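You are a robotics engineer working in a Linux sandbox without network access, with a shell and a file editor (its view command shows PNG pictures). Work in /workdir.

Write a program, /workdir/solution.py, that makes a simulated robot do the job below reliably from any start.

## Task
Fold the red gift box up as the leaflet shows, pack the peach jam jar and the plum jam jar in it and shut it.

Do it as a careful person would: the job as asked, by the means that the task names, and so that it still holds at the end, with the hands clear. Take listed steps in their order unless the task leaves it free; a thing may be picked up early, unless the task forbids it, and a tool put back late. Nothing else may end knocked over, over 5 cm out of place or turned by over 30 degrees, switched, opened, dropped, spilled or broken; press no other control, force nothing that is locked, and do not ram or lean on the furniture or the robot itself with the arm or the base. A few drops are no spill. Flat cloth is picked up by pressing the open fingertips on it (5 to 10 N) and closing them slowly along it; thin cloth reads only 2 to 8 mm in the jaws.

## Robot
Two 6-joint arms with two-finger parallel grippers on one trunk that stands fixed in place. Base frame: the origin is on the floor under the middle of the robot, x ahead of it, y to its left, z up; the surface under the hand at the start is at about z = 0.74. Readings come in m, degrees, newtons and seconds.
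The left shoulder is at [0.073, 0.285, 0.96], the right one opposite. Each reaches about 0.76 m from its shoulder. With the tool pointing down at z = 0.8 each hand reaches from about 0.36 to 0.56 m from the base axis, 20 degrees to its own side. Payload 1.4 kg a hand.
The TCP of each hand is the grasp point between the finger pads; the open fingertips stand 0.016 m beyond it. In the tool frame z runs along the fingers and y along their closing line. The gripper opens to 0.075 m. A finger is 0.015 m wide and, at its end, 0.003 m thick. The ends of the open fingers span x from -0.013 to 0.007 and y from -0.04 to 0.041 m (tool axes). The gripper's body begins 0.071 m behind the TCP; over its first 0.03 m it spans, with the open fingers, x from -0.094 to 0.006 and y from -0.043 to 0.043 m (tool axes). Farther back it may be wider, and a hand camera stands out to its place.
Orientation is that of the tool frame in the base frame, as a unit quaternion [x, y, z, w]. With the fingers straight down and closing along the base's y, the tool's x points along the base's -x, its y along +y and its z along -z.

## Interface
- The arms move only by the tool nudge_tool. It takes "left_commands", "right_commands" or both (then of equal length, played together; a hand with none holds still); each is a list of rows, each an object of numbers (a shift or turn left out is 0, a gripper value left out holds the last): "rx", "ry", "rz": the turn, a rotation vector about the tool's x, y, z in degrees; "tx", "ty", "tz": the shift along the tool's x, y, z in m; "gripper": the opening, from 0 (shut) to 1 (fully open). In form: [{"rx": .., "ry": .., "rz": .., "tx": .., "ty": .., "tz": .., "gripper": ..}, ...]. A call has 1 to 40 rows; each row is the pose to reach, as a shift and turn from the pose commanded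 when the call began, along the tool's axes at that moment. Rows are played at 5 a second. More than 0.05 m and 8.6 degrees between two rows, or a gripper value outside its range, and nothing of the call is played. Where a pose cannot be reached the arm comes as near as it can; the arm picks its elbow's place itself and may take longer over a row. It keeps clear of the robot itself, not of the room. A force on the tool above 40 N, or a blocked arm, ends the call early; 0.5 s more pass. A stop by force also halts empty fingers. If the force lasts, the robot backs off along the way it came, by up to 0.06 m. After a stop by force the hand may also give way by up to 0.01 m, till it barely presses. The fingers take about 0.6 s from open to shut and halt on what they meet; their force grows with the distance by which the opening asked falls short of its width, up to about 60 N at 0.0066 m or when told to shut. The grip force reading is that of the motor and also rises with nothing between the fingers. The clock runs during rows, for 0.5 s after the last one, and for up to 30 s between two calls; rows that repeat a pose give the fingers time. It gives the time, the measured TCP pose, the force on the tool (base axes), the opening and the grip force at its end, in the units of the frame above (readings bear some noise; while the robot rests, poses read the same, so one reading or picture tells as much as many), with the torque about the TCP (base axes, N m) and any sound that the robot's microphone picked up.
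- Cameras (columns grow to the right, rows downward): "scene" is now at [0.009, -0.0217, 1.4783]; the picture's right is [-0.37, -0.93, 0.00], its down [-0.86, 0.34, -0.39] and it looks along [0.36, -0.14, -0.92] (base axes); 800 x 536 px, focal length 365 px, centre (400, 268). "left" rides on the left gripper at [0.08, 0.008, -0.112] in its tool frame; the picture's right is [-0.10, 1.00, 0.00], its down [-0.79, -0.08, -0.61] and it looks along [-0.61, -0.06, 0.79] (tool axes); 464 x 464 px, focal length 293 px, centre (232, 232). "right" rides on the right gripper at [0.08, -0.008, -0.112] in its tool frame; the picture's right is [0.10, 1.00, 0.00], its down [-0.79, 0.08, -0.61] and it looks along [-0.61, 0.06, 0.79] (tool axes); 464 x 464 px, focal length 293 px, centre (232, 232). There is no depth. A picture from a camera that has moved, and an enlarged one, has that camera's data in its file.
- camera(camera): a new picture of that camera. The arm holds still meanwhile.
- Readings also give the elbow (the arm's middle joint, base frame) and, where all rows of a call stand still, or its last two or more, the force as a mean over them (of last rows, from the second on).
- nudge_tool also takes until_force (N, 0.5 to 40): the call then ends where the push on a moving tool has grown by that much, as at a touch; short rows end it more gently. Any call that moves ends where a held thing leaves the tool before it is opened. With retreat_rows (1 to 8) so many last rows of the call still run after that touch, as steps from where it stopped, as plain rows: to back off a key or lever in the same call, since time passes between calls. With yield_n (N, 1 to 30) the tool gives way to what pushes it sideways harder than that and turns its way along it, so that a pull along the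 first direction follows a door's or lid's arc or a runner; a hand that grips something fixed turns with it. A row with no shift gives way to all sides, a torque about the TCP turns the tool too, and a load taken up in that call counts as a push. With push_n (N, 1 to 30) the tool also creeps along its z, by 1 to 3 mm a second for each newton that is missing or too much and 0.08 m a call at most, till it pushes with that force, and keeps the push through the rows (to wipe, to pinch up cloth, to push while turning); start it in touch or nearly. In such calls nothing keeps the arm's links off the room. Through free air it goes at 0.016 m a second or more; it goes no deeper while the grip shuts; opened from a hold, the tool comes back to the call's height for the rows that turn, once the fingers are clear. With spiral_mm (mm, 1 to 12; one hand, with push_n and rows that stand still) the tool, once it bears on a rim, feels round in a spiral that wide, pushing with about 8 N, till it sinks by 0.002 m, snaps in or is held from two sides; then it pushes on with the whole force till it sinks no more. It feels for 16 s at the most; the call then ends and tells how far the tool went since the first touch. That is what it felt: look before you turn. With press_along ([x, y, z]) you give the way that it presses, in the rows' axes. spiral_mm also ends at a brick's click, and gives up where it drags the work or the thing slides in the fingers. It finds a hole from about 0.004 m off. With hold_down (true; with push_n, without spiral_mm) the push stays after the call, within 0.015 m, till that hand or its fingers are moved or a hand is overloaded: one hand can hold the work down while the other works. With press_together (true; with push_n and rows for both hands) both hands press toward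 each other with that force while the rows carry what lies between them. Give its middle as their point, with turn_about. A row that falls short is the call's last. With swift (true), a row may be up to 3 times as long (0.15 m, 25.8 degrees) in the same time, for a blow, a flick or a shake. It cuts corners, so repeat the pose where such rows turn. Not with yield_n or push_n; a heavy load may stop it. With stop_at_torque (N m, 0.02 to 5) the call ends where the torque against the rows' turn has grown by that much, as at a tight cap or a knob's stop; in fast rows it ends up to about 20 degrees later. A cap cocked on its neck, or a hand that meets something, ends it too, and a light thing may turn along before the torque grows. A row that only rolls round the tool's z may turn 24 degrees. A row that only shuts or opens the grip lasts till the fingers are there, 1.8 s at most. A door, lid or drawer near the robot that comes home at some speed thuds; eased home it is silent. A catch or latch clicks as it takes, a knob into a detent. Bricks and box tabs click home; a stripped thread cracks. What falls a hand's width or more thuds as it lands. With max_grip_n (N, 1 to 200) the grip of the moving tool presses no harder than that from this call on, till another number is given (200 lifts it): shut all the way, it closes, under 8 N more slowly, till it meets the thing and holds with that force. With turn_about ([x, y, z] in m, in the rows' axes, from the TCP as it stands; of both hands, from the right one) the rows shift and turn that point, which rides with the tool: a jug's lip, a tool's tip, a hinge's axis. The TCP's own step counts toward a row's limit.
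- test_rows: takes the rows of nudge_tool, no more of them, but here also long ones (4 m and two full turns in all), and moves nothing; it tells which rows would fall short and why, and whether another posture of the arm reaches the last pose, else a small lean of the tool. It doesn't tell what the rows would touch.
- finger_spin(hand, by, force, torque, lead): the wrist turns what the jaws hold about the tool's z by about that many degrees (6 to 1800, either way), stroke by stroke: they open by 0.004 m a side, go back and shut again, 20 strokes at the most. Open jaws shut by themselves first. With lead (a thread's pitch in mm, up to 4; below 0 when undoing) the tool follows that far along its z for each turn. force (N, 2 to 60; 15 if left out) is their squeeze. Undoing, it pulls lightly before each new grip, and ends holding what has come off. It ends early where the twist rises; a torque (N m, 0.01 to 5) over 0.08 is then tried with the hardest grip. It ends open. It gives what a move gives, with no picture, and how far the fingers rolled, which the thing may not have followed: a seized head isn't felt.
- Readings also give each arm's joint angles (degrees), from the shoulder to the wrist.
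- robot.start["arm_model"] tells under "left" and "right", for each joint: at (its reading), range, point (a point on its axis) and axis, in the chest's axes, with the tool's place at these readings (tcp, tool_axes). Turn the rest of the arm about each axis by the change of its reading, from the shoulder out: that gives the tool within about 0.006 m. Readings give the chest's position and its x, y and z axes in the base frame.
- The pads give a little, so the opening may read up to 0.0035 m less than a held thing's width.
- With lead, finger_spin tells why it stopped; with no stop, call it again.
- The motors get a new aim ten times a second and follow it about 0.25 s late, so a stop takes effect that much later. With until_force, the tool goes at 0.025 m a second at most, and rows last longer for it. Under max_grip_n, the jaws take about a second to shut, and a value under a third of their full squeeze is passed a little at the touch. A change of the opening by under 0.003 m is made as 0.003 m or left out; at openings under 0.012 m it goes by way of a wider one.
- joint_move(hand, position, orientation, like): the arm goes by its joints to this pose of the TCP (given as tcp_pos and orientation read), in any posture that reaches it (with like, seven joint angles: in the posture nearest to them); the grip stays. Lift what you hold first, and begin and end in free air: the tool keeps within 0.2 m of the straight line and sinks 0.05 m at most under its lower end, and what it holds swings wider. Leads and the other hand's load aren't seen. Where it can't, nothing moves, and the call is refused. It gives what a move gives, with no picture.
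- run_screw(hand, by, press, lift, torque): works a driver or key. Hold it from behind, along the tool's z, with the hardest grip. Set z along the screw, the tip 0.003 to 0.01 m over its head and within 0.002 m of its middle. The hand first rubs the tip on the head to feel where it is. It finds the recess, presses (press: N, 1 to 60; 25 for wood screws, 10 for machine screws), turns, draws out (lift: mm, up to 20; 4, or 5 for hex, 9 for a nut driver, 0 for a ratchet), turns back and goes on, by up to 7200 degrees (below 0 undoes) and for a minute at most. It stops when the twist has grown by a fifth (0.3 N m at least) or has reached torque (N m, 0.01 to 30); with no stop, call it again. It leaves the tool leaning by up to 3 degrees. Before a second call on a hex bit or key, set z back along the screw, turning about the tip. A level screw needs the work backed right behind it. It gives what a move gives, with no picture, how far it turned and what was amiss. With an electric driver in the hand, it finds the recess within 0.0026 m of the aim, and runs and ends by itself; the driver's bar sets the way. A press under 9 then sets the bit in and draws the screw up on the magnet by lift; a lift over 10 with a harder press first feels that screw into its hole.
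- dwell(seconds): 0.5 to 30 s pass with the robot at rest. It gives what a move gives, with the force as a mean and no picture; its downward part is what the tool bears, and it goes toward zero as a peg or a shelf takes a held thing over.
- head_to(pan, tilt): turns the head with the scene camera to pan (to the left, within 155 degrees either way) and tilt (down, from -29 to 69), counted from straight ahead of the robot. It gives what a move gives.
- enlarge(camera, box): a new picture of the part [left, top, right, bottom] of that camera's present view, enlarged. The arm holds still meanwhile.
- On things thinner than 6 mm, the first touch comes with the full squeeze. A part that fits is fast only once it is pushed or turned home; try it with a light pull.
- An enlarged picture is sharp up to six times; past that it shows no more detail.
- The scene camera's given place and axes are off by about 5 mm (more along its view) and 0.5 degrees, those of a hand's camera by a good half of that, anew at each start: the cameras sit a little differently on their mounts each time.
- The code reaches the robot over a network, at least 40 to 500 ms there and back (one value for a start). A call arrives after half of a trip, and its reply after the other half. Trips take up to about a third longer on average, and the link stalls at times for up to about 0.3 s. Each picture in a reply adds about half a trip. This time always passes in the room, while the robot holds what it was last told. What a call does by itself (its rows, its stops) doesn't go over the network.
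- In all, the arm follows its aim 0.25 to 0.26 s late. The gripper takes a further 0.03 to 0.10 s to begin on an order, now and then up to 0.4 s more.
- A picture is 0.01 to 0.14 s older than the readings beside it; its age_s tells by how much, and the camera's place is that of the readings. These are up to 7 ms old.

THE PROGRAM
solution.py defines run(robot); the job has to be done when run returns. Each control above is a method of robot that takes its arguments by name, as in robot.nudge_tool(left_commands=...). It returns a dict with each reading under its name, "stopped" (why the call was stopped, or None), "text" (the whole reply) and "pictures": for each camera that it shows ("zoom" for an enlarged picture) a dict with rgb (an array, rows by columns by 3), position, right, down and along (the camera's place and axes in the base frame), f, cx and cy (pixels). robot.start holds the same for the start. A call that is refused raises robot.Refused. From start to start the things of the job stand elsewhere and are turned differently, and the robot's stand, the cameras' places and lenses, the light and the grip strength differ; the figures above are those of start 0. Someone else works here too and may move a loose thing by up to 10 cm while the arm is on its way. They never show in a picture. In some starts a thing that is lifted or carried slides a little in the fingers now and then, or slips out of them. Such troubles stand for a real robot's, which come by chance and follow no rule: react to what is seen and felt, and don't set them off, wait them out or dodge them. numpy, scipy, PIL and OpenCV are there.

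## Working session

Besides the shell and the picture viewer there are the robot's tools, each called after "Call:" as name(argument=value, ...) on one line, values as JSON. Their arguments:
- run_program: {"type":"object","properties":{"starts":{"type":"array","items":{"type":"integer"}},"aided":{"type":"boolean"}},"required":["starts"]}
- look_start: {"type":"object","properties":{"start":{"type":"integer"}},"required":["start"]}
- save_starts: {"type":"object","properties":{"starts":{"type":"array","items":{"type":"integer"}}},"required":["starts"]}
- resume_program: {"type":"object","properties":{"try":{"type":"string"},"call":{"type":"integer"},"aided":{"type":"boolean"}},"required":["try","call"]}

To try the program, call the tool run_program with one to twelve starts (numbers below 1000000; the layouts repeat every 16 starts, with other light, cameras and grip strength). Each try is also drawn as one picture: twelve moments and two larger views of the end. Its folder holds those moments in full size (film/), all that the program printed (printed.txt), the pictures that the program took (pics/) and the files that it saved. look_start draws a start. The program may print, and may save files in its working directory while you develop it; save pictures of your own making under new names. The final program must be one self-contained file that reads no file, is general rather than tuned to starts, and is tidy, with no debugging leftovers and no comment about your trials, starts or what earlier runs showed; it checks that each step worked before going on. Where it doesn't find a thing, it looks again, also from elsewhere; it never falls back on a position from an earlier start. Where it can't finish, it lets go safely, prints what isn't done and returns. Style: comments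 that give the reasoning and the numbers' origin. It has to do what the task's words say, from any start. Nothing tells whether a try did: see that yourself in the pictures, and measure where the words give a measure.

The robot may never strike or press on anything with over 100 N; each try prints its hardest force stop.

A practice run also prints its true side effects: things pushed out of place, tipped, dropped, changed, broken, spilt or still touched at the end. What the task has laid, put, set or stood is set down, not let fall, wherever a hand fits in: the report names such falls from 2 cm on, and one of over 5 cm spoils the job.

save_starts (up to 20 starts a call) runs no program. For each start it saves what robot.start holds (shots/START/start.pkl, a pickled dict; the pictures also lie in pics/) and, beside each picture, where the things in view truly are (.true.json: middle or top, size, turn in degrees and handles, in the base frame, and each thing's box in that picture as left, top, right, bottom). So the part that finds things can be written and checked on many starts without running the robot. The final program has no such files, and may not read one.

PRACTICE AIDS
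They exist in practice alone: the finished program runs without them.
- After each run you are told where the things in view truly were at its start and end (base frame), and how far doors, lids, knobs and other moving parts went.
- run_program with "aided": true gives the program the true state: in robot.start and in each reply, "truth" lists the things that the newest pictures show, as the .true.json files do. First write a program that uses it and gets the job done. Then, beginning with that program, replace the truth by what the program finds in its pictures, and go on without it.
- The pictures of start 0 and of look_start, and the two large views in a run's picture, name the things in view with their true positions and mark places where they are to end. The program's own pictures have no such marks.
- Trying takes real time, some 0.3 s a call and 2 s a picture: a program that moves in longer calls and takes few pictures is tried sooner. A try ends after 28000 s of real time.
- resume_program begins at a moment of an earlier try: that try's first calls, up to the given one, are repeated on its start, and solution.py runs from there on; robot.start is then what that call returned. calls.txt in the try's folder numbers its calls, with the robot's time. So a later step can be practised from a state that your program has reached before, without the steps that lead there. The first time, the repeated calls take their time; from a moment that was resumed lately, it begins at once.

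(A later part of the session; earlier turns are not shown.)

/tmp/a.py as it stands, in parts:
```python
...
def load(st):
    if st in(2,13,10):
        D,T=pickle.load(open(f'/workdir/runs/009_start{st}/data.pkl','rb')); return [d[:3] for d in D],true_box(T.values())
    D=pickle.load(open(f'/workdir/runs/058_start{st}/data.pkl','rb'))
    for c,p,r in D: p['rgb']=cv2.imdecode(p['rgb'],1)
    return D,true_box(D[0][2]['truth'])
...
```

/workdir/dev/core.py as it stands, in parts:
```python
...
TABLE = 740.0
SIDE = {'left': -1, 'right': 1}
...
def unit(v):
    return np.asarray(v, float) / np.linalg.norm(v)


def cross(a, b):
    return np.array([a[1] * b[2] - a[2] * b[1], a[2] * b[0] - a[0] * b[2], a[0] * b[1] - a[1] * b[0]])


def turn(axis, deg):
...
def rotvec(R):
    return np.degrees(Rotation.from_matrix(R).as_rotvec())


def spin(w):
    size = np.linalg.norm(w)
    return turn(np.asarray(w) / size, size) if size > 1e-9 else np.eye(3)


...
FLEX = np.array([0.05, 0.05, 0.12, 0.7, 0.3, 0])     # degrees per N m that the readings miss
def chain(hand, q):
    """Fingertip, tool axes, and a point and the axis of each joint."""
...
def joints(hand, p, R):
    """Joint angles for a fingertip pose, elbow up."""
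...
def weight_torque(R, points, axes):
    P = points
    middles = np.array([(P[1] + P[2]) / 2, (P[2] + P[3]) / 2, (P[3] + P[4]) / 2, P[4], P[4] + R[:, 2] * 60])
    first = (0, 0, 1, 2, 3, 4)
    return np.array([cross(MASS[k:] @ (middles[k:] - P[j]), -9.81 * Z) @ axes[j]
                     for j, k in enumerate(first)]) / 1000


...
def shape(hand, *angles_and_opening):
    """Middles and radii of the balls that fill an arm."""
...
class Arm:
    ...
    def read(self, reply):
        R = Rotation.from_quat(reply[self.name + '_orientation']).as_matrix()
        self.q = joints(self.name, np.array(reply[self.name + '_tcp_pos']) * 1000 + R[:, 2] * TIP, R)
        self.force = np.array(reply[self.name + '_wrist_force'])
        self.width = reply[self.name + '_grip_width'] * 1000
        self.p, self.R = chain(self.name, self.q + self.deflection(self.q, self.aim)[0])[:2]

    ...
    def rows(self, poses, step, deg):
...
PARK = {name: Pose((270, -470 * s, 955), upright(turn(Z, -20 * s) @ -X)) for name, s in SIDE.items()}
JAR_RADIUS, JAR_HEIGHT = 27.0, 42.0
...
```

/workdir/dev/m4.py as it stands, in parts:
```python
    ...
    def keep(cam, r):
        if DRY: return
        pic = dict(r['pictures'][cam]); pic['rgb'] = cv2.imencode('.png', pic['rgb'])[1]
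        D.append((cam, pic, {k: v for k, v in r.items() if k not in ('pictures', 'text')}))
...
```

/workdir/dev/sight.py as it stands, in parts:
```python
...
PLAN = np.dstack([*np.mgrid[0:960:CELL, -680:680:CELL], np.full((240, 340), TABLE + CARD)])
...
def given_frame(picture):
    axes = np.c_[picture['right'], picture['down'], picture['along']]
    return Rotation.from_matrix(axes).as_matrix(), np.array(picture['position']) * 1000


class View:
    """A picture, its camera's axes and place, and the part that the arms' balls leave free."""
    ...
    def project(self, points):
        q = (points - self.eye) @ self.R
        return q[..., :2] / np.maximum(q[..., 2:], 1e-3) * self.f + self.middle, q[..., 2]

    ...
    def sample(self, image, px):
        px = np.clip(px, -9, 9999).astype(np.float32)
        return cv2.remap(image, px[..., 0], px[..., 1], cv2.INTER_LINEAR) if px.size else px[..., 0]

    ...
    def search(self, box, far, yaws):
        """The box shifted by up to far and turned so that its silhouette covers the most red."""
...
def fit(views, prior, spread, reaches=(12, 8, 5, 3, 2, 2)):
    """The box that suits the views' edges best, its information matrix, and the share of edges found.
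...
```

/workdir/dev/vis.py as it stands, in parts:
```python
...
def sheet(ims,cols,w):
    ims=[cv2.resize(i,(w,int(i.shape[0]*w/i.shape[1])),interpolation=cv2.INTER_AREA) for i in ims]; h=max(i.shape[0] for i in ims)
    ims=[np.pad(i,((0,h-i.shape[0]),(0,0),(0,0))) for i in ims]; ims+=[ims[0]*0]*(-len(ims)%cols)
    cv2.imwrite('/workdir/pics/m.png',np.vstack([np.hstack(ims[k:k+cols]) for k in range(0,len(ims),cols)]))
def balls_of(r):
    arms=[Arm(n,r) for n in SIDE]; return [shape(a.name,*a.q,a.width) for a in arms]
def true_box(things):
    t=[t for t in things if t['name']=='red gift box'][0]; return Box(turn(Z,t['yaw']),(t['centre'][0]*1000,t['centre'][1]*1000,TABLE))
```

View /workdir/pics/m.png

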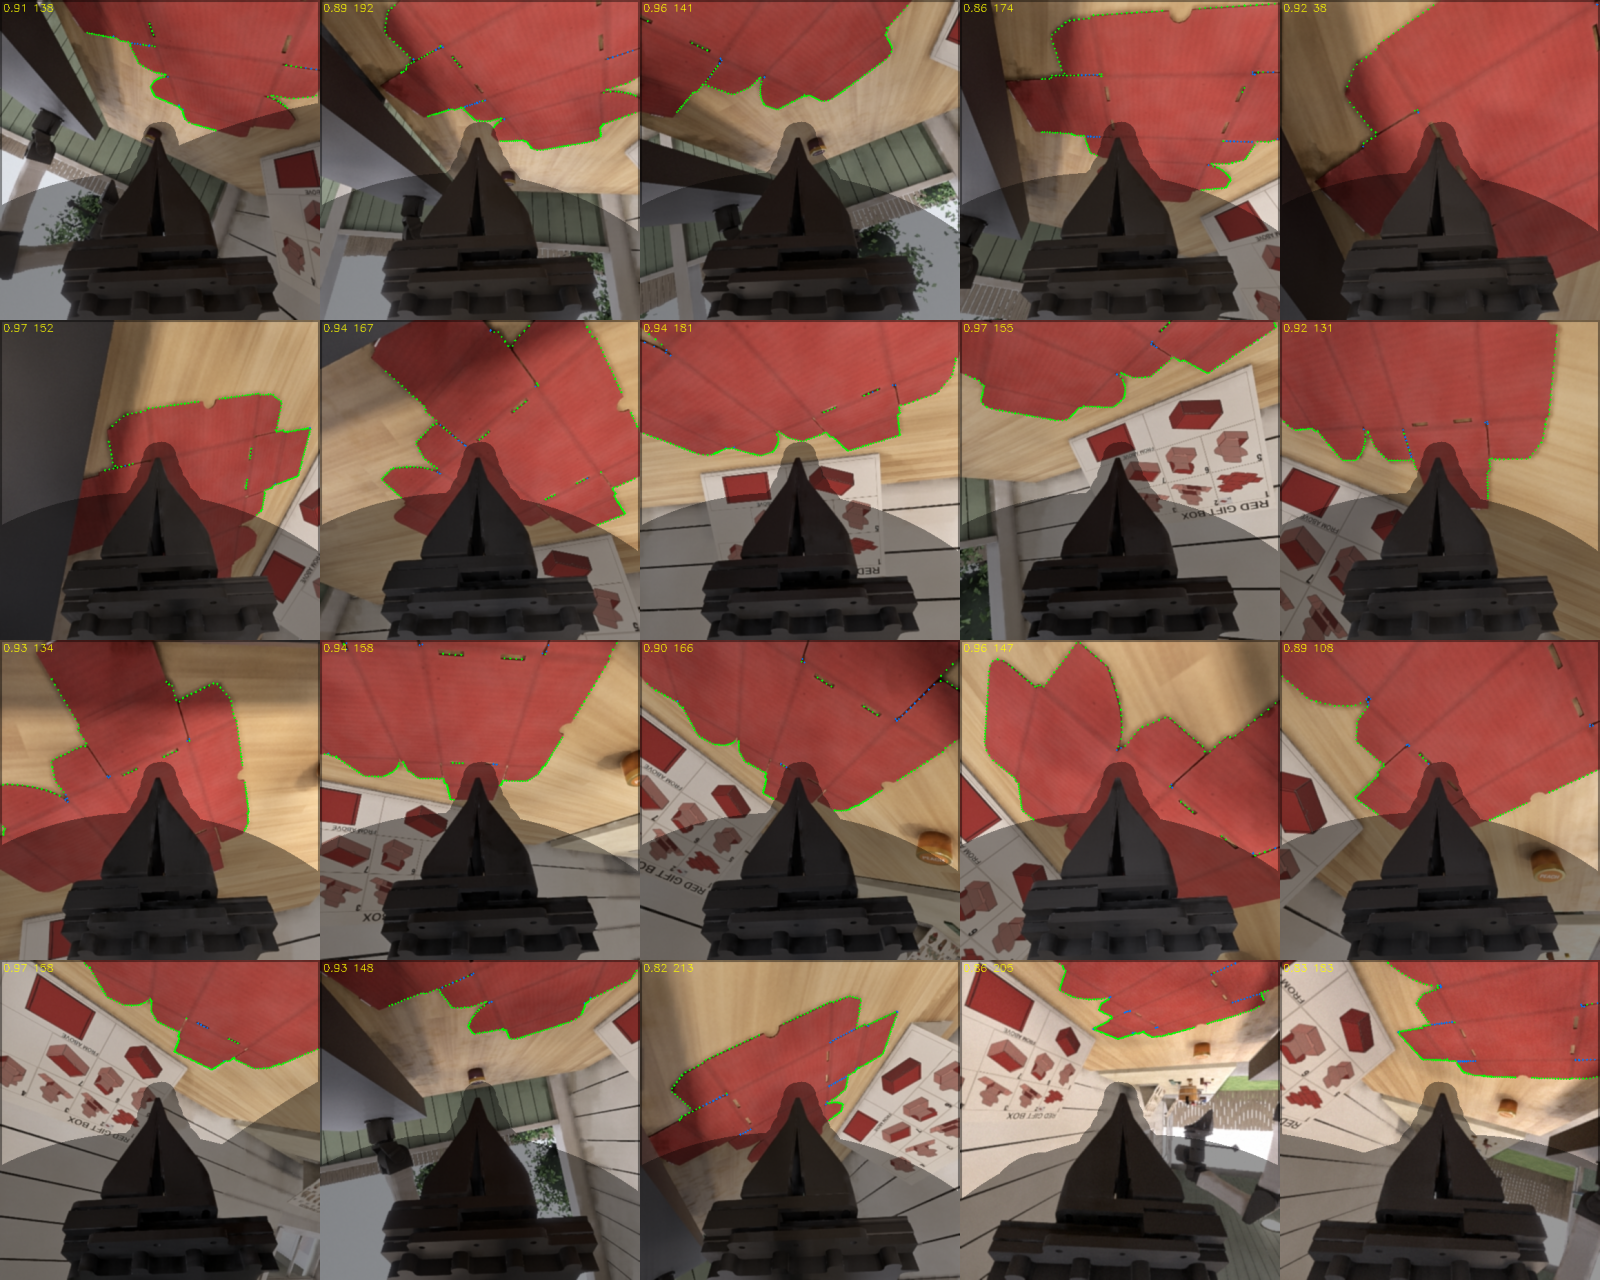

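```bash
cd /workdir && cat > /tmp/c.py <<'E'
exec(open('/workdir/dev/vis.py').read())
np.set_printoptions(precision=2)
D=pickle.load(open('/tmp/pnp.pkl','rb'))
def terms(name,hand,q):
    p,R,P,A=chain(hand,q); g=weight_torque(R,P,A); T=[np.eye(6)]; pr=[1.5]*6
    if 'flex' in name: T.append(np.diag(g)); pr+=[.3,.1,.1,.4,.4,.4]
    if 'lash' in name: T.append(np.diag(np.tanh(g/.1))); pr+=[.3]*6
    if 'gain' in name: T.append(np.diag(np.radians(q-[30,20,100,40,90,0]))); pr+=[.5]*6
    return np.hstack(T),pr,FLEX*g
def solve(st,name,keep,freeblank=True):
    R0,t0,S=D[st]; nt=len(terms(name,'left',np.zeros(6))[1]); N=3+2*(nt+6); pr=[10,10,2] if freeblank else [.4,.4,.3]
    pr=np.array(pr+(terms(name,'left',np.zeros(6))[1]+[2.5]*3+[.3]*3)*2); x=np.zeros(N); rob=np.ones(len(S))
    for it in range(4):
        Hs=np.diag(1/pr**2); gs=-Hs@x; res=[]
        for k,(cam,q,Rv,eye,Rf,tf,H,share,n) in enumerate(S):
            if cam not in SIDE: res.append([np.nan]*7); continue
            o=3+(cam=='right')*(nt+6); T,_,base=terms(name,cam,q); m=x[o+nt:o+nt+6]
            p0,R0t=chain(cam,q)[:2]; p1,R1,P,A=chain(cam,q+base+T@x[o:o+nt]); Q=R1@R0t.T
            Rc=Q@Rv; e=p1+Q@(eye-p0)+Rc@m[:3]; Rc=Rc@spin(m[3:]); C=Rc@Rv.T
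            tw=e+C@(tf-eye); Rw=C@Rf; tb=t0+(*x[:2],0); r=np.r_[tw-tb,rotvec(Rw@(turn(Z,x[2])@R0).T)]
            J=np.zeros((6,N)); J[[0,1,5],[0,1,2]]=-1
            J[:,o:o+nt]=np.r_[np.radians(np.cross(A,tw-P)).T,A.T]@T
            J[:3,o+nt:o+nt+3]=Rc; J[:,o+nt+3:o+nt+6]=np.r_[np.radians(np.cross(Rc.T,tw-e)).T,Rc]
            L=np.eye(6); L[:3,3:]=np.radians(np.cross(np.eye(3),tw-p1)).T
            W=np.linalg.inv(np.linalg.inv(H)+L@np.diag([.5]*3+[.12]*3)**2@L.T); chi=r@W@r
            res.append([*np.linalg.solve(L,r),chi])
            if keep[k]: W=W/(1+chi/12 if it else 1); Hs+=J.T@W@J; gs-=J.T@W@r
        x=x+np.linalg.solve(Hs,gs)
    return x,np.array(res),nt
if __name__=='__main__':
  for st in D:
    S=D[st][2]; good=np.array([s[0] in SIDE and s[7]>.5 and s[8]>90 for s in S])
    for name in ('offs','flex','lash','gain','flex lash gain'):
        out=np.zeros((len(S),7))
        for f in (0,1):
            tr=np.arange(len(S))%2==f; x,res,nt=solve(st,name,good&tr); out[~tr]=res[~tr]
        x,res,nt=solve(st,name,good)
        print(st,name.ljust(15),good.sum(),'cv rms',np.sqrt((out[good,:6]**2).mean(0)),'chi %.1f'%np.median(out[good,6]),'mean',out[good,:3].mean(0),'blank',x[:3])
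        if name in ('flex',): print('     L',x[3:3+nt+6],'\n     R',x[9+nt:])
E
export OMP_NUM_THREADS=1; python3 /tmp/c.py
```

```text
1 offs            30 cv rms [1.57 1.74 1.11 0.29 0.25 0.2 ] chi 10.1 mean [ 0.5   0.41 -0.09] blank [-12.94 -15.87  -1.56]
1 flex            30 cv rms [1.57 1.67 1.06 0.27 0.24 0.2 ] chi 7.2 mean [ 0.46  0.4  -0.07] blank [-13.85 -14.28  -1.44]
     L [ 1.63 -0.42 -0.73  0.8   0.64  3.41  0.    0.   -0.03 -0.39  0.43 -0.    0.51 -1.43 -3.6   0.13  0.04 -0.17] 
     R [-1.28 -0.54  0.    3.04  1.36 -1.    0.    0.03 -0.01  0.12  0.57  0.    1.08  1.68  0.27  0.05 -0.11 -0.18]
1 lash            30 cv rms [1.54 1.73 1.08 0.25 0.23 0.23] chi 9.2 mean [ 0.47  0.44 -0.08] blank [-13.18 -15.32  -1.53]
1 gain            30 cv rms [1.56 1.75 0.91 0.25 0.24 0.25] chi 8.8 mean [ 0.43  0.52 -0.01] blank [-13.96 -13.68  -1.4 ]
1 flex lash gain  30 cv rms [1.61 1.77 1.01 0.24 0.24 0.25] chi 8.6 mean [0.48 0.62 0.15] blank [-14.15 -13.89  -1.41]
6 offs            31 cv rms [1.38 0.96 1.49 0.3  0.32 0.29] chi 10.2 mean [ 0.56  0.21 -0.18] blank [-4.37  9.32  2.06]
6 flex            31 cv rms [1.44 0.98 1.46 0.25 0.35 0.29] chi 8.9 mean [0.67 0.15 0.03] blank [-5.58  7.81  1.84]
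     L [-1.08 -0.36  1.06  1.71  1.53 -0.16  0.   -0.02 -0.13 -0.16  0.16 -0.    0.06 -1.22  0.28  0.33  0.23  0.19] 
     R [ 2.14 -0.74  0.16 -2.06  1.31  1.75  0.    0.02 -0.11 -0.42 -0.23  0.   -0.06  1.23  5.68  0.12 -0.45 -0.26]
6 lash            31 cv rms [1.38 0.99 1.56 0.31 0.38 0.29] chi 10.8 mean [ 0.61  0.21 -0.12] blank [-4.82  8.91  1.96]
6 gain            31 cv rms [1.3  0.98 1.49 0.25 0.36 0.31] chi 9.8 mean [ 0.55  0.14 -0.13] blank [-5.15  8.33  1.93]
6 flex lash gain  31 cv rms [1.31 1.03 1.46 0.25 0.35 0.31] chi 9.8 mean [ 0.56  0.14 -0.01] blank [-5.19  8.16  1.89]
12 offs            33 cv rms [1.55 1.93 1.7  0.27 0.22 0.2 ] chi 16.5 mean [0.4  0.23 0.39] blank [ 2.73 -5.15 -0.35]
12 flex            33 cv rms [1.07 1.46 1.5  0.23 0.28 0.21] chi 11.1 mean [0.32 0.12 0.15] blank [ 1.03 -3.41 -0.15]
     L [ 0.86 -1.33  0.64 -1.61  1.2   3.58  0.    0.04 -0.17 -0.32  0.03 -0.   -1.68 -2.69  0.47  0.22  0.07 -0.06] 
     R [-0.71 -0.15 -1.32  0.29 -0.22 -0.72  0.   -0.01  0.1  -0.37  0.31  0.   -2.47 -0.63 -0.28  0.18 -0.16 -0.06]
12 lash            33 cv rms [1.38 1.91 1.58 0.26 0.26 0.22] chi 16.8 mean [0.4  0.26 0.3 ] blank [ 2.25 -5.31 -0.37]
12 gain            33 cv rms [1.26 1.59 1.53 0.24 0.27 0.25] chi 13.7 mean [0.35 0.06 0.12] blank [ 1.22 -3.89 -0.2 ]
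12 flex lash gain  33 cv rms [0.94 1.53 1.51 0.21 0.25 0.27] chi 11.7 mean [0.3  0.02 0.14] blank [ 0.9  -4.08 -0.2 ]
2 offs            33 cv rms [1.13 1.82 1.65 0.38 0.21 0.2 ] chi 15.5 mean [ 0.21 -0.63 -0.53] blank [-3.76 -1.47 -0.18]
2 flex            33 cv rms [1.18 1.72 1.84 0.35 0.27 0.2 ] chi 17.8 mean [ 0.13 -0.7  -0.45] blank [-5.14 -0.96 -0.16]
     L [ 0.97 -1.18  0.32 -0.27  1.96  2.59  0.    0.03 -0.01 -0.25  0.15  0.    0.6   0.82  2.47  0.06  0.13 -0.05] 
     R [-0.77 -1.34  0.72  0.43 -0.42  2.45  0.    0.01  0.02 -0.16  0.36 -0.    1.92  0.23  2.69 -0.04 -0.03  0.02]
2 lash            33 cv rms [1.22 1.68 1.76 0.38 0.25 0.21] chi 16.2 mean [ 0.3  -0.54 -0.44] blank [-4.   -1.38 -0.19]
2 gain            33 cv rms [1.02 1.46 1.93 0.34 0.26 0.23] chi 14.7 mean [-0.03 -0.48 -0.33] blank [-5.43 -1.8  -0.24]
2 flex lash gain  33 cv rms [1.06 1.43 1.95 0.33 0.25 0.23] chi 15.0 mean [ 0.06 -0.44 -0.32] blank [-5.24 -1.8  -0.23]
13 offs            35 cv rms [1.03 1.78 1.43 0.22 0.31 0.23] chi 14.7 mean [ 0.35 -0.36  0.15] blank [ 5.1  -9.21 -2.02]
13 flex            35 cv rms [1.17 1.63 1.34 0.24 0.34 0.23] chi 14.6 mean [ 0.47 -0.31  0.13] blank [ 3.61 -7.07 -1.73]
     L [ 1.22 -2.52  1.03 -3.39 -0.54 -1.25  0.    0.11 -0.07 -0.04  0.03 -0.   -1.01 -1.2  -4.    0.11  0.2   0.26] 
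     R [-1.51 -0.75 -0.04  0.43  0.67  1.1   0.   -0.01  0.05  0.15 -0.03 -0.   -1.01 -0.33  3.51 -0.19 -0.1   0.02]
13 lash            35 cv rms [1.1  1.8  1.44 0.23 0.31 0.22] chi 17.0 mean [ 0.35 -0.35  0.12] blank [ 5.55 -9.06 -1.97]
13 gain            35 cv rms [0.97 1.63 1.36 0.25 0.29 0.22] chi 13.1 mean [ 0.45 -0.3  -0.07] blank [ 4.88 -7.84 -1.84]
13 flex lash gain  35 cv rms [1.03 1.61 1.36 0.26 0.29 0.21] chi 12.6 mean [ 0.41 -0.38 -0.03] blank [ 5.17 -7.64 -1.83]
10 offs            30 cv rms [1.25 1.35 1.51 0.33 0.37 0.29] chi 11.2 mean [ 0.46 -0.11 -0.49] blank [-12.9   10.     1.44]
10 flex            30 cv rms [1.43 1.33 1.54 0.32 0.38 0.28] chi 11.1 mean [ 0.45 -0.08 -0.44] blank [-14.18   9.14   1.36]
     L [-2.37 -1.1  -0.22  4.15 -2.24  0.62  0.    0.03  0.04  0.18  0.67  0.   -1.01  1.43 -3.64  0.39 -0.01  0.  ] 
     R [ 0.68 -0.8  -0.02  0.6  -1.14  1.94  0.    0.04  0.03 -0.14  0.16  0.    0.32  0.91 -0.82  0.26 -0.25 -0.1 ]
10 lash            30 cv rms [1.31 1.33 1.52 0.34 0.36 0.27] chi 13.8 mean [ 0.5  -0.14 -0.46] blank [-13.01   9.81   1.41]
10 gain            30 cv rms [1.56 1.17 1.56 0.33 0.36 0.27] chi 11.7 mean [ 0.46 -0.24 -0.33] blank [-16.11   9.4    1.38]
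10 flex lash gain  30 cv rms [1.61 1.24 1.6  0.35 0.34 0.27] chi 12.1 mean [ 0.54 -0.32 -0.29] blank [-16.02   9.27   1.36]
```

```bash
cd /workdir && cat > /tmp/c.py <<'E'
exec(open('/workdir/dev/vis.py').read())
np.set_printoptions(precision=1)
D=pickle.load(open('/tmp/pnp.pkl','rb'))
I=np.eye(3)
def terms(name,hand,q,tw):
    """columns: twist (shift at tw, turn in deg) per unit parameter"""
    p,R,P,A=chain(hand,q); g=weight_torque(R,P,A); C=[]; pr=[]
    def rot(a,o,s,k=1): C.append(k*np.r_[np.radians(cross(a,tw-o)),a]); pr.append(s)
    def sh(a,s): C.append(np.r_[a,0,0,0]); pr.append(s)
    for j in range(6): rot(A[j],P[j],1.5)
    for w in name.split():
        if w=='base': [sh(a,5) for a in I]
        if w=='tilt': [rot(a,P[0],1) for a in I[:2]]
        if w=='flex': [rot(A[j],P[j],s,g[j]) for j,s in ((1,.1),(2,.1),(3,.4),(4,.4))]
        if w=='lash': [rot(A[j],P[j],.3,np.tanh(g[j]/.1)) for j in (1,3,4)]
        if w=='gain': [rot(A[j],P[j],.7,np.radians(q[j]-[30,20,100,40,90,0][j])) for j in range(6)]
        if w=='sin': [rot(A[j],P[j],.5,f(np.radians(q[j]))) for j in range(6) for f in(np.sin,np.cos)]
        if w=='len': [sh(unit(P[j+1]-P[j]),2) for j in (1,2,3)]
        if w=='skew':
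            for j in (1,2,3,4,5):
                a=unit(cross(A[j],A[j-1] if j not in(2,3) else P[j]-P[j-1])); rot(a,P[j],.4); rot(cross(a,A[j]),P[j],.4)
        if w=='side': sh(A[1],3)
        if w=='tool': [rot(a,P[4],1) for a in R.T[:2]]
        if w=='toolp': [rot(a,p,1) for a in R.T]
    return np.array(C).T,pr
def solve(st,name,keep,cam0):
    R0,t0,S=D[st]; rows=[]
    for k,(cam,q,Rv,eye,Rf,tf,H,share,n) in enumerate(S):
        if cam!=cam0 or not keep[k]: continue
        p0,R0t,P,A=chain(cam,q); p1,R1=chain(cam,q+FLEX*weight_torque(R0t,P,A))[:2]; Q=R1@R0t.T
        Rc=Q@Rv; e=p1+Q@(eye-p0); tw=p1+Q@(tf-p0); Rw=Q@Rf
        # the motion of the hand that brings the seen blank onto the true one, as a twist at the fingertips
        C=R0@Rw.T; y=np.r_[t0+C@(p1-tw)-p1,rotvec(C)]
        J,pr=terms(name,cam,q,p1); J=np.c_[J,np.r_[Rc,I*0],np.r_[np.radians(np.cross(Rc.T,p1-e)).T,Rc]]; pr=pr+[2.5]*3+[.3]*3
        L=np.eye(6); L[:3,3:]=np.radians(np.cross(I,p1-tw)).T
        rows.append((y,J,np.linalg.inv(L@np.linalg.inv(H)@L.T+np.diag([.3]*3+[.07]*3)**2)))
    def one(rows):
        w=np.ones(len(rows))
        for it in range(4):
            x=np.linalg.solve(np.diag(1/np.square(pr))+sum(a*J.T@W@J for a,(y,J,W) in zip(w,rows)),sum(a*J.T@W@y for a,(y,J,W) in zip(w,rows)))
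            w=np.array([1/(1+(y-J@x)@W@(y-J@x)/15) for y,J,W in rows])
        return x
    res=[]
    for i,(y,J,W) in enumerate(rows): r=y-J@one(rows[:i]+rows[i+1:]); res.append([*r,r@W@r])
    return one(rows),np.array(res)
if __name__=='__main__':
  for name in sys.argv[1:]:
    A=[];Xs=[]
    for st in D:
        S=D[st][2]; good=np.array([s[0] in SIDE and s[7]>.5 and s[8]>90 for s in S])
        for cam in SIDE: x,res=solve(st,name.rstrip('!'),good,cam); A.append(res); Xs.append(x)
    print(name.ljust(25),'chi',np.array([np.median(a[:,6]) for a in A]),'all %.1f'%np.median(np.vstack(A)[:,6]),(np.median(np.abs(np.vstack(A)[:,:6]),0)*1.48*[1,1,1,10,10,10]))
    if name.endswith('!'): print(np.array(Xs))
E
export OMP_NUM_THREADS=1; python3 /tmp/c.py o base tilt flex lash gain sin len skew side tool toolp "base tilt" "base flex"
```

```text
o                         chi [ 31.6 246.8  70.4  79.4  70.8  19.6  30.8  24.2  75.1  34.7  99.2  14.6] all 44.5 [1.6 2.3 2.1 3.5 3.4 2.4]
base                      chi [14.2 14.6 19.2 22.  26.4 21.6 27.9 20.4 34.8 24.4 16.6 16.7] all 21.9 [1.2 1.4 1.4 3.  3.3 2.1]
tilt                      chi [ 31.1 167.6  76.   63.2  50.8  14.6  16.   14.  103.4  19.9  99.6  12.8] all 33.3 [1.7 2.  1.5 3.4 3.7 2.2]
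flex                      chi [ 14.  128.   60.1  19.8  22.1  14.4  32.6  31.2  40.6  38.8  95.1  17.6] all 35.0 [1.5 2.1 1.8 3.2 3.6 2.3]
lash                      chi [ 19.4 166.6  81.8  39.3  71.2  16.9  32.2  24.  134.6  28.5  85.6  14.5] all 43.1 [1.7 2.1 2.  3.5 3.7 2.4]
gain                      chi [21.1 91.3 73.8 30.5 37.4 15.  31.8 26.7 39.6 36.4 77.5 17.5] all 37.2 [1.5 1.8 1.8 3.8 3.8 3.2]
sin                       chi [ 24.1 109.2  90.2  34.6  35.2  16.2  38.6  21.7  39.9  31.9  75.5  15.7] all 39.2 [1.5 1.7 1.8 3.6 3.4 3.2]
len                       chi [ 19.3 154.   75.9  43.4  45.3  20.6  34.   25.7  31.3  32.5  71.8  16.7] all 34.2 [1.2 2.2 1.6 3.4 3.4 2.2]
skew                      chi [ 22.4 229.7  88.6  66.7  42.8  18.9  38.   27.9  68.1  29.1  86.3  17.7] all 41.1 [1.4 2.1 2.1 3.1 3.3 2.2]
side                      chi [ 34.9 241.9  56.3  62.6  73.1  19.3  32.7  24.8  86.5  32.3 101.6  13.5] all 44.8 [1.6 2.2 2.1 3.5 3.4 2.6]
tool                      chi [ 31.  245.4  70.2  84.2  69.4  19.3  30.9  24.   82.6  34.7 105.2  14.2] all 45.0 [1.6 2.3 2.1 3.5 3.4 2.3]
toolp                     chi [ 30.6 242.   70.6  86.3  69.8  19.3  30.9  24.1  81.3  35.  102.1  13.8] all 44.9 [1.6 2.2 2.1 3.5 3.4 2.5]
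base tilt                 chi [12.4 16.8  7.  15.7 21.5  9.3 16.  11.6 14.8 13.4 14.9  8.7] all 14.3 [1.1 1.2 0.9 2.7 2.3 1.8]
base flex                 chi [11.6 10.9 20.1 15.5 24.4 12.3 25.6 17.7 25.4 28.1 15.5 11.5] all 19.1 [1.  1.2 1.3 3.  3.2 2.1]
```

```bash
cd /workdir && export OMP_NUM_THREADS=1; python3 /tmp/c.py "base tilt!" "base tilt flex!" "base tilt lash" "base tilt gain" "base tilt sin" "base tilt len" "base tilt skew" "base tilt side" "base tilt tool" "base tilt flex lash" "base tilt flex gain" "base tilt flex sin" "base tilt flex len" "base tilt flex skew"
```

```text
base tilt!                chi [12.4 16.8  7.  15.7 21.5  9.3 16.  11.6 14.8 13.4 14.9  8.7] all 14.3 [1.1 1.2 0.9 2.7 2.3 1.8]
[[  0.3   0.   -1.7   1.    0.6   3.6  -0.5   5.   -1.2   0.2  -0.4   0.9  -2.1  -2.3   0.2  -0.1  -0.3]
 [  0.3  -0.2  -0.4   3.2   1.2  -0.8  16.4   2.   -0.9  -0.4  -0.1   1.    2.3  -0.3   0.1  -0.   -0.1]
 [  0.8  -0.    0.3   1.5   1.2   0.1  11.2   2.5   1.6   0.3  -0.6   0.8  -1.5   1.    0.5   0.1   0.2]
 [  0.3   0.4  -0.6  -2.6   1.3   1.8 -10.6   1.    2.9   0.1  -0.6  -1.1   0.1   7.1   0.1  -0.3  -0.1]
 [  0.6  -0.2   0.3  -2.9   0.8   3.6  -4.4   3.2   7.2   0.3  -0.4  -0.8  -3.8   1.6   0.1   0.1  -0.1]
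 [ -0.6   0.3  -1.5   0.6  -0.5  -0.5  -2.6   1.7  -1.7  -0.2  -0.6  -2.9  -0.1   0.2   0.3  -0.   -0. ]
 [  0.8   0.4  -0.4  -0.2   1.6   2.8   1.8   0.9  -1.4  -0.   -1.2   1.2   1.2   2.4   0.1   0.1  -0.1]
 [ -0.6  -0.5   0.    0.8  -0.6   2.6   3.9  -0.1  -1.5  -0.4  -0.5   1.2   0.2   2.3  -0.1   0.1   0.1]
 [ -0.8   0.8  -0.6  -3.3  -0.9  -1.4 -17.   -3.2  -0.6   0.   -1.7  -0.8   0.1  -4.4   0.3   0.1   0.2]
 [  0.2  -0.    0.1   0.8   0.2   1.2   6.8  -1.9  -2.9   0.1  -1.2  -1.5   0.6   3.4  -0.1  -0.    0.1]
 [ -0.9  -0.2  -0.7   4.6  -2.4   0.8  18.4   1.3  -3.3   0.   -0.4  -0.9   3.2  -5.4   0.4  -0.   -0. ]
 [ -0.2   0.8  -0.7   0.6  -1.4   2.6   3.8  -4.6   2.   -0.3  -0.9  -0.    0.5   0.4   0.3  -0.2  -0. ]]
base tilt flex!           chi [ 8.9 11.7 12.1 12.2 20.2  7.5 14.1 10.5  9.7 12.9 11.   8.8] all 11.5 [1.  1.1 0.9 2.3 2.  1.8]
[[  0.3   0.   -1.    1.    0.6   3.6   1.2   4.1  -1.6  -0.   -0.6   0.   -0.   -0.3   0.8   0.9  -1.5  -3.1   0.2  -0.   -0.2]
 [  0.5  -0.6   0.1   3.5   1.2  -0.7  17.3   1.7  -3.   -0.4  -0.3   0.   -0.1   0.    0.7   0.6   2.2  -0.2   0.1   0.1  -0. ]
 [  0.8  -0.2   0.7   1.8   1.2   0.   12.    1.2  -0.7   0.2  -0.8   0.   -0.1  -0.2   0.5   0.9  -0.6   0.2   0.5   0.1   0.1]
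 [  0.2  -0.3   0.3  -2.2   1.2   1.8  -8.3   2.8   0.1   0.2  -0.7   0.   -0.1  -0.3   0.3  -0.6   1.6   5.9   0.2  -0.4  -0.2]
 [  0.7  -0.7   1.   -2.3   1.    3.7  -2.5   2.3   2.8   0.1  -0.6   0.   -0.1  -0.3   0.5  -1.   -2.7   0.7   0.2   0.   -0.1]
 [ -0.6  -0.   -1.1   0.5  -0.4  -0.5  -1.1   2.7  -2.3  -0.1  -0.7   0.    0.   -0.2   0.6  -2.9   0.1  -0.5   0.3  -0.   -0. ]
 [  0.8   0.3   0.3  -0.2   1.5   2.7   2.5  -0.1  -2.   -0.2  -1.5   0.   -0.1  -0.3   0.9   1.    1.5   2.1   0.1   0.1  -0.1]
 [ -0.6  -1.2   0.4   0.8  -0.6   2.5   5.4   0.6  -2.5  -0.3  -0.5   0.    0.   -0.1   0.4   1.3   0.5   2.   -0.1   0.    0.1]
 [ -0.6  -0.9   0.9  -3.1  -0.9  -1.3 -13.3  -4.3  -3.    0.1  -1.6   0.1  -0.1  -0.2   0.8  -0.3   0.2  -5.1   0.3   0.1   0.1]
 [  0.2   0.2   0.4   0.7   0.2   1.2   7.   -2.   -2.7   0.1  -1.4   0.   -0.1  -0.1   0.3  -1.4   0.7   3.1  -0.1  -0.    0.1]
 [ -0.9  -0.6  -0.5   4.8  -2.4   0.8  19.2   1.1  -4.5  -0.2  -0.8   0.   -0.    0.2   1.2  -1.    2.7  -4.6   0.5  -0.   -0. ]
 [ -0.1   0.1  -0.8   0.7  -1.4   2.7   4.8  -4.4   0.   -0.3  -0.9   0.    0.1   0.    0.2  -0.1   0.6   0.5   0.4  -0.3  -0. ]]
base tilt lash            chi [12.2 14.  11.9 12.5 21.6 10.5 11.8 10.1 10.8 10.3 12.   8.3] all 11.9 [0.9 1.2 0.8 2.2 2.2 1.8]
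base tilt gain            chi [ 9.  12.3 10.7 13.3 22.2 10.6 13.9 10.9  7.4 11.2  8.9  5.3] all 10.6 [0.9 1.  0.9 2.1 2.4 1.8]
base tilt sin             chi [10.6 14.2 10.4 14.2 22.6  6.4 14.1 12.2  8.6  9.5  9.6  5.3] all 10.9 [0.9 1.  0.8 2.  2.4 1.9]
base tilt len             chi [ 9.2 14.2 11.9 13.  27.3  7.5 15.9  9.6  8.5 13.1 13.   6.3] all 11.7 [1.  1.  0.9 2.4 2.  1.8]
base tilt skew            chi [10.5 18.7 10.1 23.6 18.2 11.1 16.1 12.3 14.2 12.1 15.8  8. ] all 13.3 [1.1 1.2 0.8 2.7 2.4 2. ]
base tilt side            chi [12.4 16.8  9.1 15.8 23.8  9.9 18.4 11.2 15.2 14.4 15.7  9.1] all 14.6 [1.2 1.3 0.8 2.7 2.4 1.7]
base tilt tool            chi [12.8 16.9  7.3 16.3 21.5  9.2 15.9 11.4 14.5 13.4 13.4  8.8] all 13.9 [1.2 1.3 0.9 2.7 2.4 1.7]
base tilt flex lash       chi [ 9.4 13.7 10.  12.2 18.7  7.4 10.9  7.2  8.7 10.4  9.8  8.7] all 9.8 [1.  1.  0.8 2.  2.2 1.9]
base tilt flex gain       chi [ 9.5 11.8 12.4 12.3 21.  10.5 12.6 12.5  7.5 11.3 10.3  5.6] all 11.2 [0.9 1.  0.8 2.1 2.1 1.9]
base tilt flex sin        chi [10.6 13.9 10.6 14.1 22.3  6.8 14.1 12.1  8.6 11.1  9.3  5.3] all 11.4 [0.9 1.1 0.8 2.2 2.3 2. ]
base tilt flex len        chi [ 8.2 12.3 11.4 10.9 19.8  8.6 14.1  9.2  8.4 12.4 10.6  7.1] all 10.4 [0.9 1.  0.9 2.3 2.  1.8]
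base tilt flex skew       chi [ 7.3 16.4 11.  12.6 15.7  7.3 12.6 12.3  9.8 12.8 12.5  8. ] all 11.2 [1.  1.1 0.8 2.1 2.2 2. ]
```

```bash
cd /workdir
cat > /tmp/a.py <<'E'
exec(open('/workdir/dev/vis.py').read())
import glob
ims=[]; crops=[]
for st in (0,1,4,6,9,12):
    f=sorted(glob.glob(f'/workdir/runs/058_start{st}/pics/*scene.json'))[0]; pic=json.load(open(f)); 
    if st==0: print(pic)
    pic['rgb']=cv2.imread(f[:-4]+'png')[...,::-1]
    v=View(pic,*given_frame(pic),[shape(n,*joints(n,PARK[n].p,PARK[n].R),0) for n in SIDE]); px,z=v.project(PLAN); top=v.sample(v.rgb*(.6+.4*v.free[...,None]),px)
    r,g,b=top.transpose(2,0,1); a=np.clip((r-b)/(r+b+12)*400,0,255); 
    ims+=[top[::-1,::-1,::-1].astype('u1'),np.dstack([a]*3)[::-1,::-1].astype('u1')]
sheet(ims,4,400)
E
python3 /tmp/a.py
```

```text
{'position': [0.009, -0.0217, 1.4783], 'right': [-0.3669, -0.9303, 0.0], 'down': [-0.8586, 0.3386, -0.385], 'along': [0.3581, -0.1413, -0.9229], 'f': 364.9, 'cx': 400.0, 'cy': 268.0, 'age_s': 0.044}
```

View /workdir/pics/m.png

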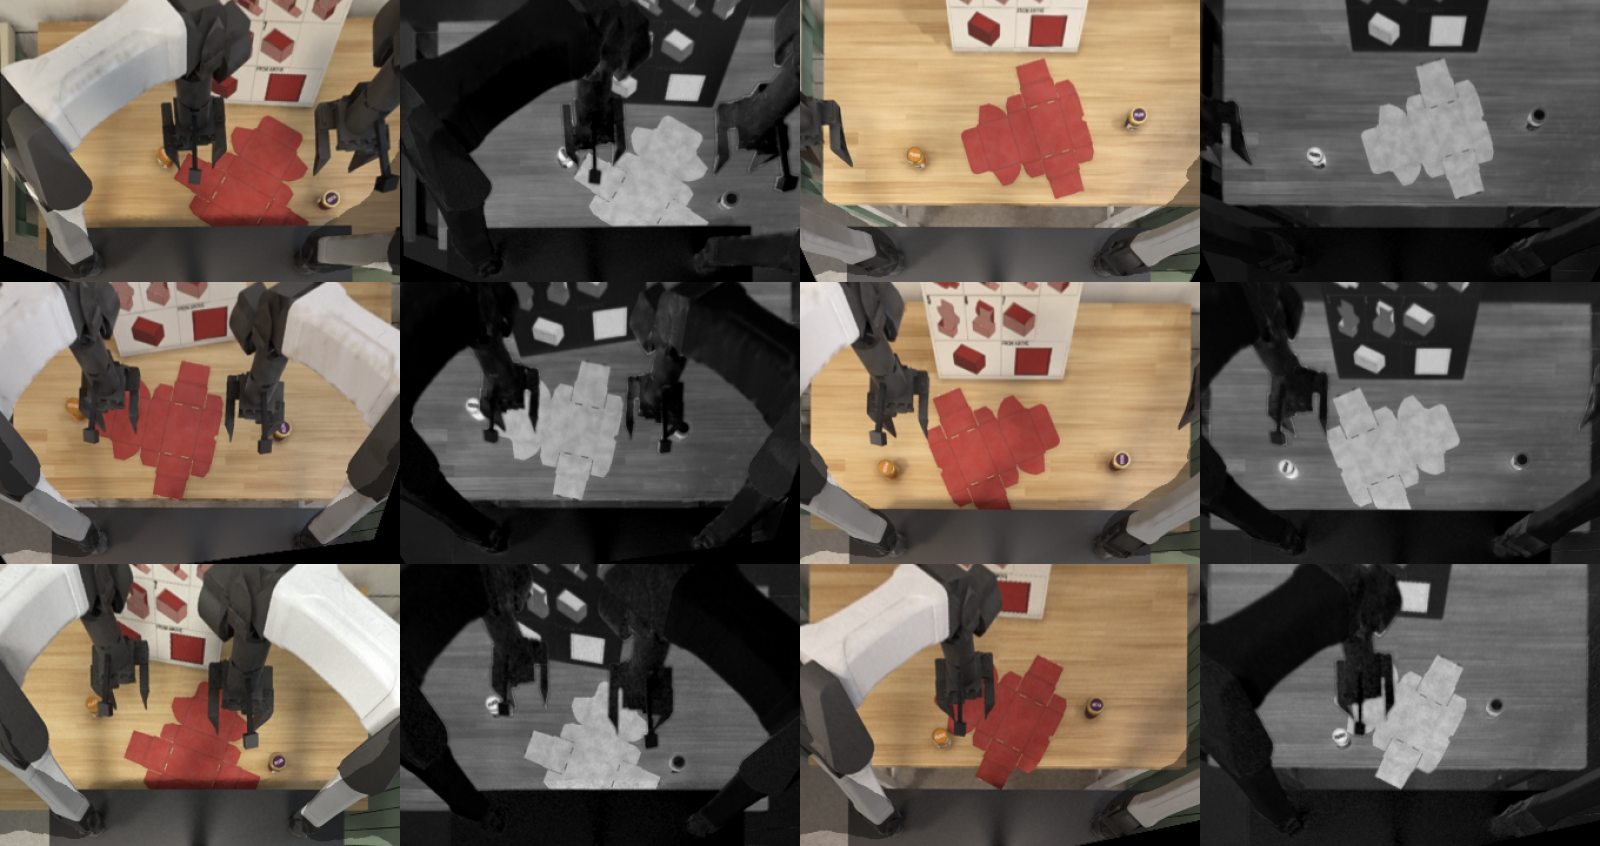

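```bash
cd /workdir && cat > /tmp/a.py <<'E'
exec(open('/workdir/dev/vis.py').read())
import glob
def ratio(a,b): return (a-b)/(a+b+12)
def find_jar(view,name,around,far,floor=TABLE):
    cell=2.
    k=np.arange(-far-40,far+41,cell); grid=np.dstack([*np.meshgrid(around[0]+k,around[1]+k,indexing='ij'),np.full((len(k),)*2,floor+JAR_HEIGHT)])
    px,z=view.project(grid); r,g,b=view.sample(view.rgb,px).transpose(2,0,1); free=view.sample(view.free,px)>.9
    y=ratio(g,b)
    lid=np.clip((y-.27)/.1,0,1)*(ratio(r,g)>.1) if name=='peach' else np.clip((-y-.04)/.1,0,1)*(r>g)
    d=np.hypot(*np.mgrid[-40:41:cell,-40:41:cell]); disc=d<23; ring=(d>28)&(d<36)
    score=cv2.filter2D((lid*free).astype('f4'),-1,disc/disc.sum()-ring/ring.sum())
    return grid.reshape(-1,3)[score.argmax()]-Z*JAR_HEIGHT,score.max(),np.dstack([r,g,b]),lid,np.unravel_index(score.argmax(),score.shape),y
ims=[]
for i in range(16):
    st=pickle.load(open(f'/workdir/shots/{i}/start.pkl','rb')); TT=json.load(open(f'/workdir/shots/{i}/pics/000_scene.true.json'))['things']; T=true_box(TT)
    pic=st['pictures']['scene']; v=View(pic,*given_frame(pic),balls_of(st))
    f,H,q=fit([v],v.search(T,30,[-1,1]),[20,20,8,.6,.6,3]+[.01]*16,(4,3,2,2)); Q=T.R@f.R.T; v=View(pic,Q@v.R,T.t+Q@(v.eye-f.t))
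    o=[]
    for name in('peach','plum'):
        p,s,rgb,lid,(a,c),y=find_jar(v,name,(440,0),520); t=[t for t in TT if name in t['name']]
        o+=[(p[:2]-np.array(t[0]['centre'][:2])*1000) if t else None,round(float(s),2),np.percentile(y[a-8:a+9,c-8:c+9],[10,50,90])*100]
        a,c=np.clip([a,c],30,530); ims+=[cv2.resize(np.hstack([rgb[a-30:a+31,c-30:c+31,::-1],np.dstack([lid[a-30:a+31,c-30:c+31]*255]*3)]).astype('u1'),None,fx=2,fy=2)]
    print(i,*o,round(np.median(y[200:300,100:450])*100))
sheet(ims,6,244)
E
python3 /tmp/a.py
```

```text
0 [-15.  -1.] 0.34 [ 9.9 31.5 40.8] [-7. -1.] 0.3 [-19.2  -4.7  12.4] 9
1 [-2. -3.] 0.4 [12.6 31.7 38.6] [-4. -1.] 0.3 [-17.8  -5.3  11.5] 14
2 [-2. -5.] 0.55 [18.4 35.6 43.2] [-5. -1.] 0.28 [-20.8  -2.8  15. ] 15
3 [-6. -6.] 0.45 [20.1 33.9 41.5] [-4. -2.] 0.42 [-24.7  -9.5  11.9] 7
4 [-27.  -7.] 0.44 [20.2 34.  39.8] [-3. -6.] 0.32 [-20.9  -6.7  13. ] 10
5 [-17. -15.] 0.37 [16.  33.  41.1] [-7.  1.] 0.25 [-15.7  -3.8  14.6] 13
6 [-14. -22.] 0.4 [23.9 32.7 38. ] [-4. -4.] 0.3 [-18.5  -5.1  12. ] 9
7 [-24.  -7.] 0.46 [22.9 35.  39.3] [-4. -5.] 0.28 [-19.6  -4.1  10.6] 8
8 [-21. -12.] 0.49 [21.2 34.4 39.3] [-9. -1.] 0.35 [-22.3  -7.2  15. ] 4
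9 [-3.  1.] 0.37 [16.1 30.  39.1] [-2. -2.] 0.43 [-24.8  -9.6   4.9] 11
10 [1. 3.] 0.33 [11.9 28.6 36.4] [-3. -3.] 0.26 [-19.4  -4.   12.8] 14
11 [-28. -33.] 0.06 [ 2.8 17.3 31.3] [-3. -1.] 0.35 [-22.3  -6.2  10.9] 5
12 [3. 0.] 0.48 [13.7 30.9 39. ] [-4. -2.] 0.39 [-22.3  -8.   10.7] 15
13 [-25. -15.] 0.44 [22.2 32.8 36.6] [-1.  0.] 0.46 [-24.6 -10.    7.6] 5
14 [-2. -3.] 0.32 [16.7 30.3 36.5] [-3. -2.] 0.48 [-27.1 -11.4   4.5] 5
15 [-10. -13.] 0.4 [17.7 32.2 38.9] [-2. -4.] 0.47 [-25.5 -10.2   2.4] 6
```

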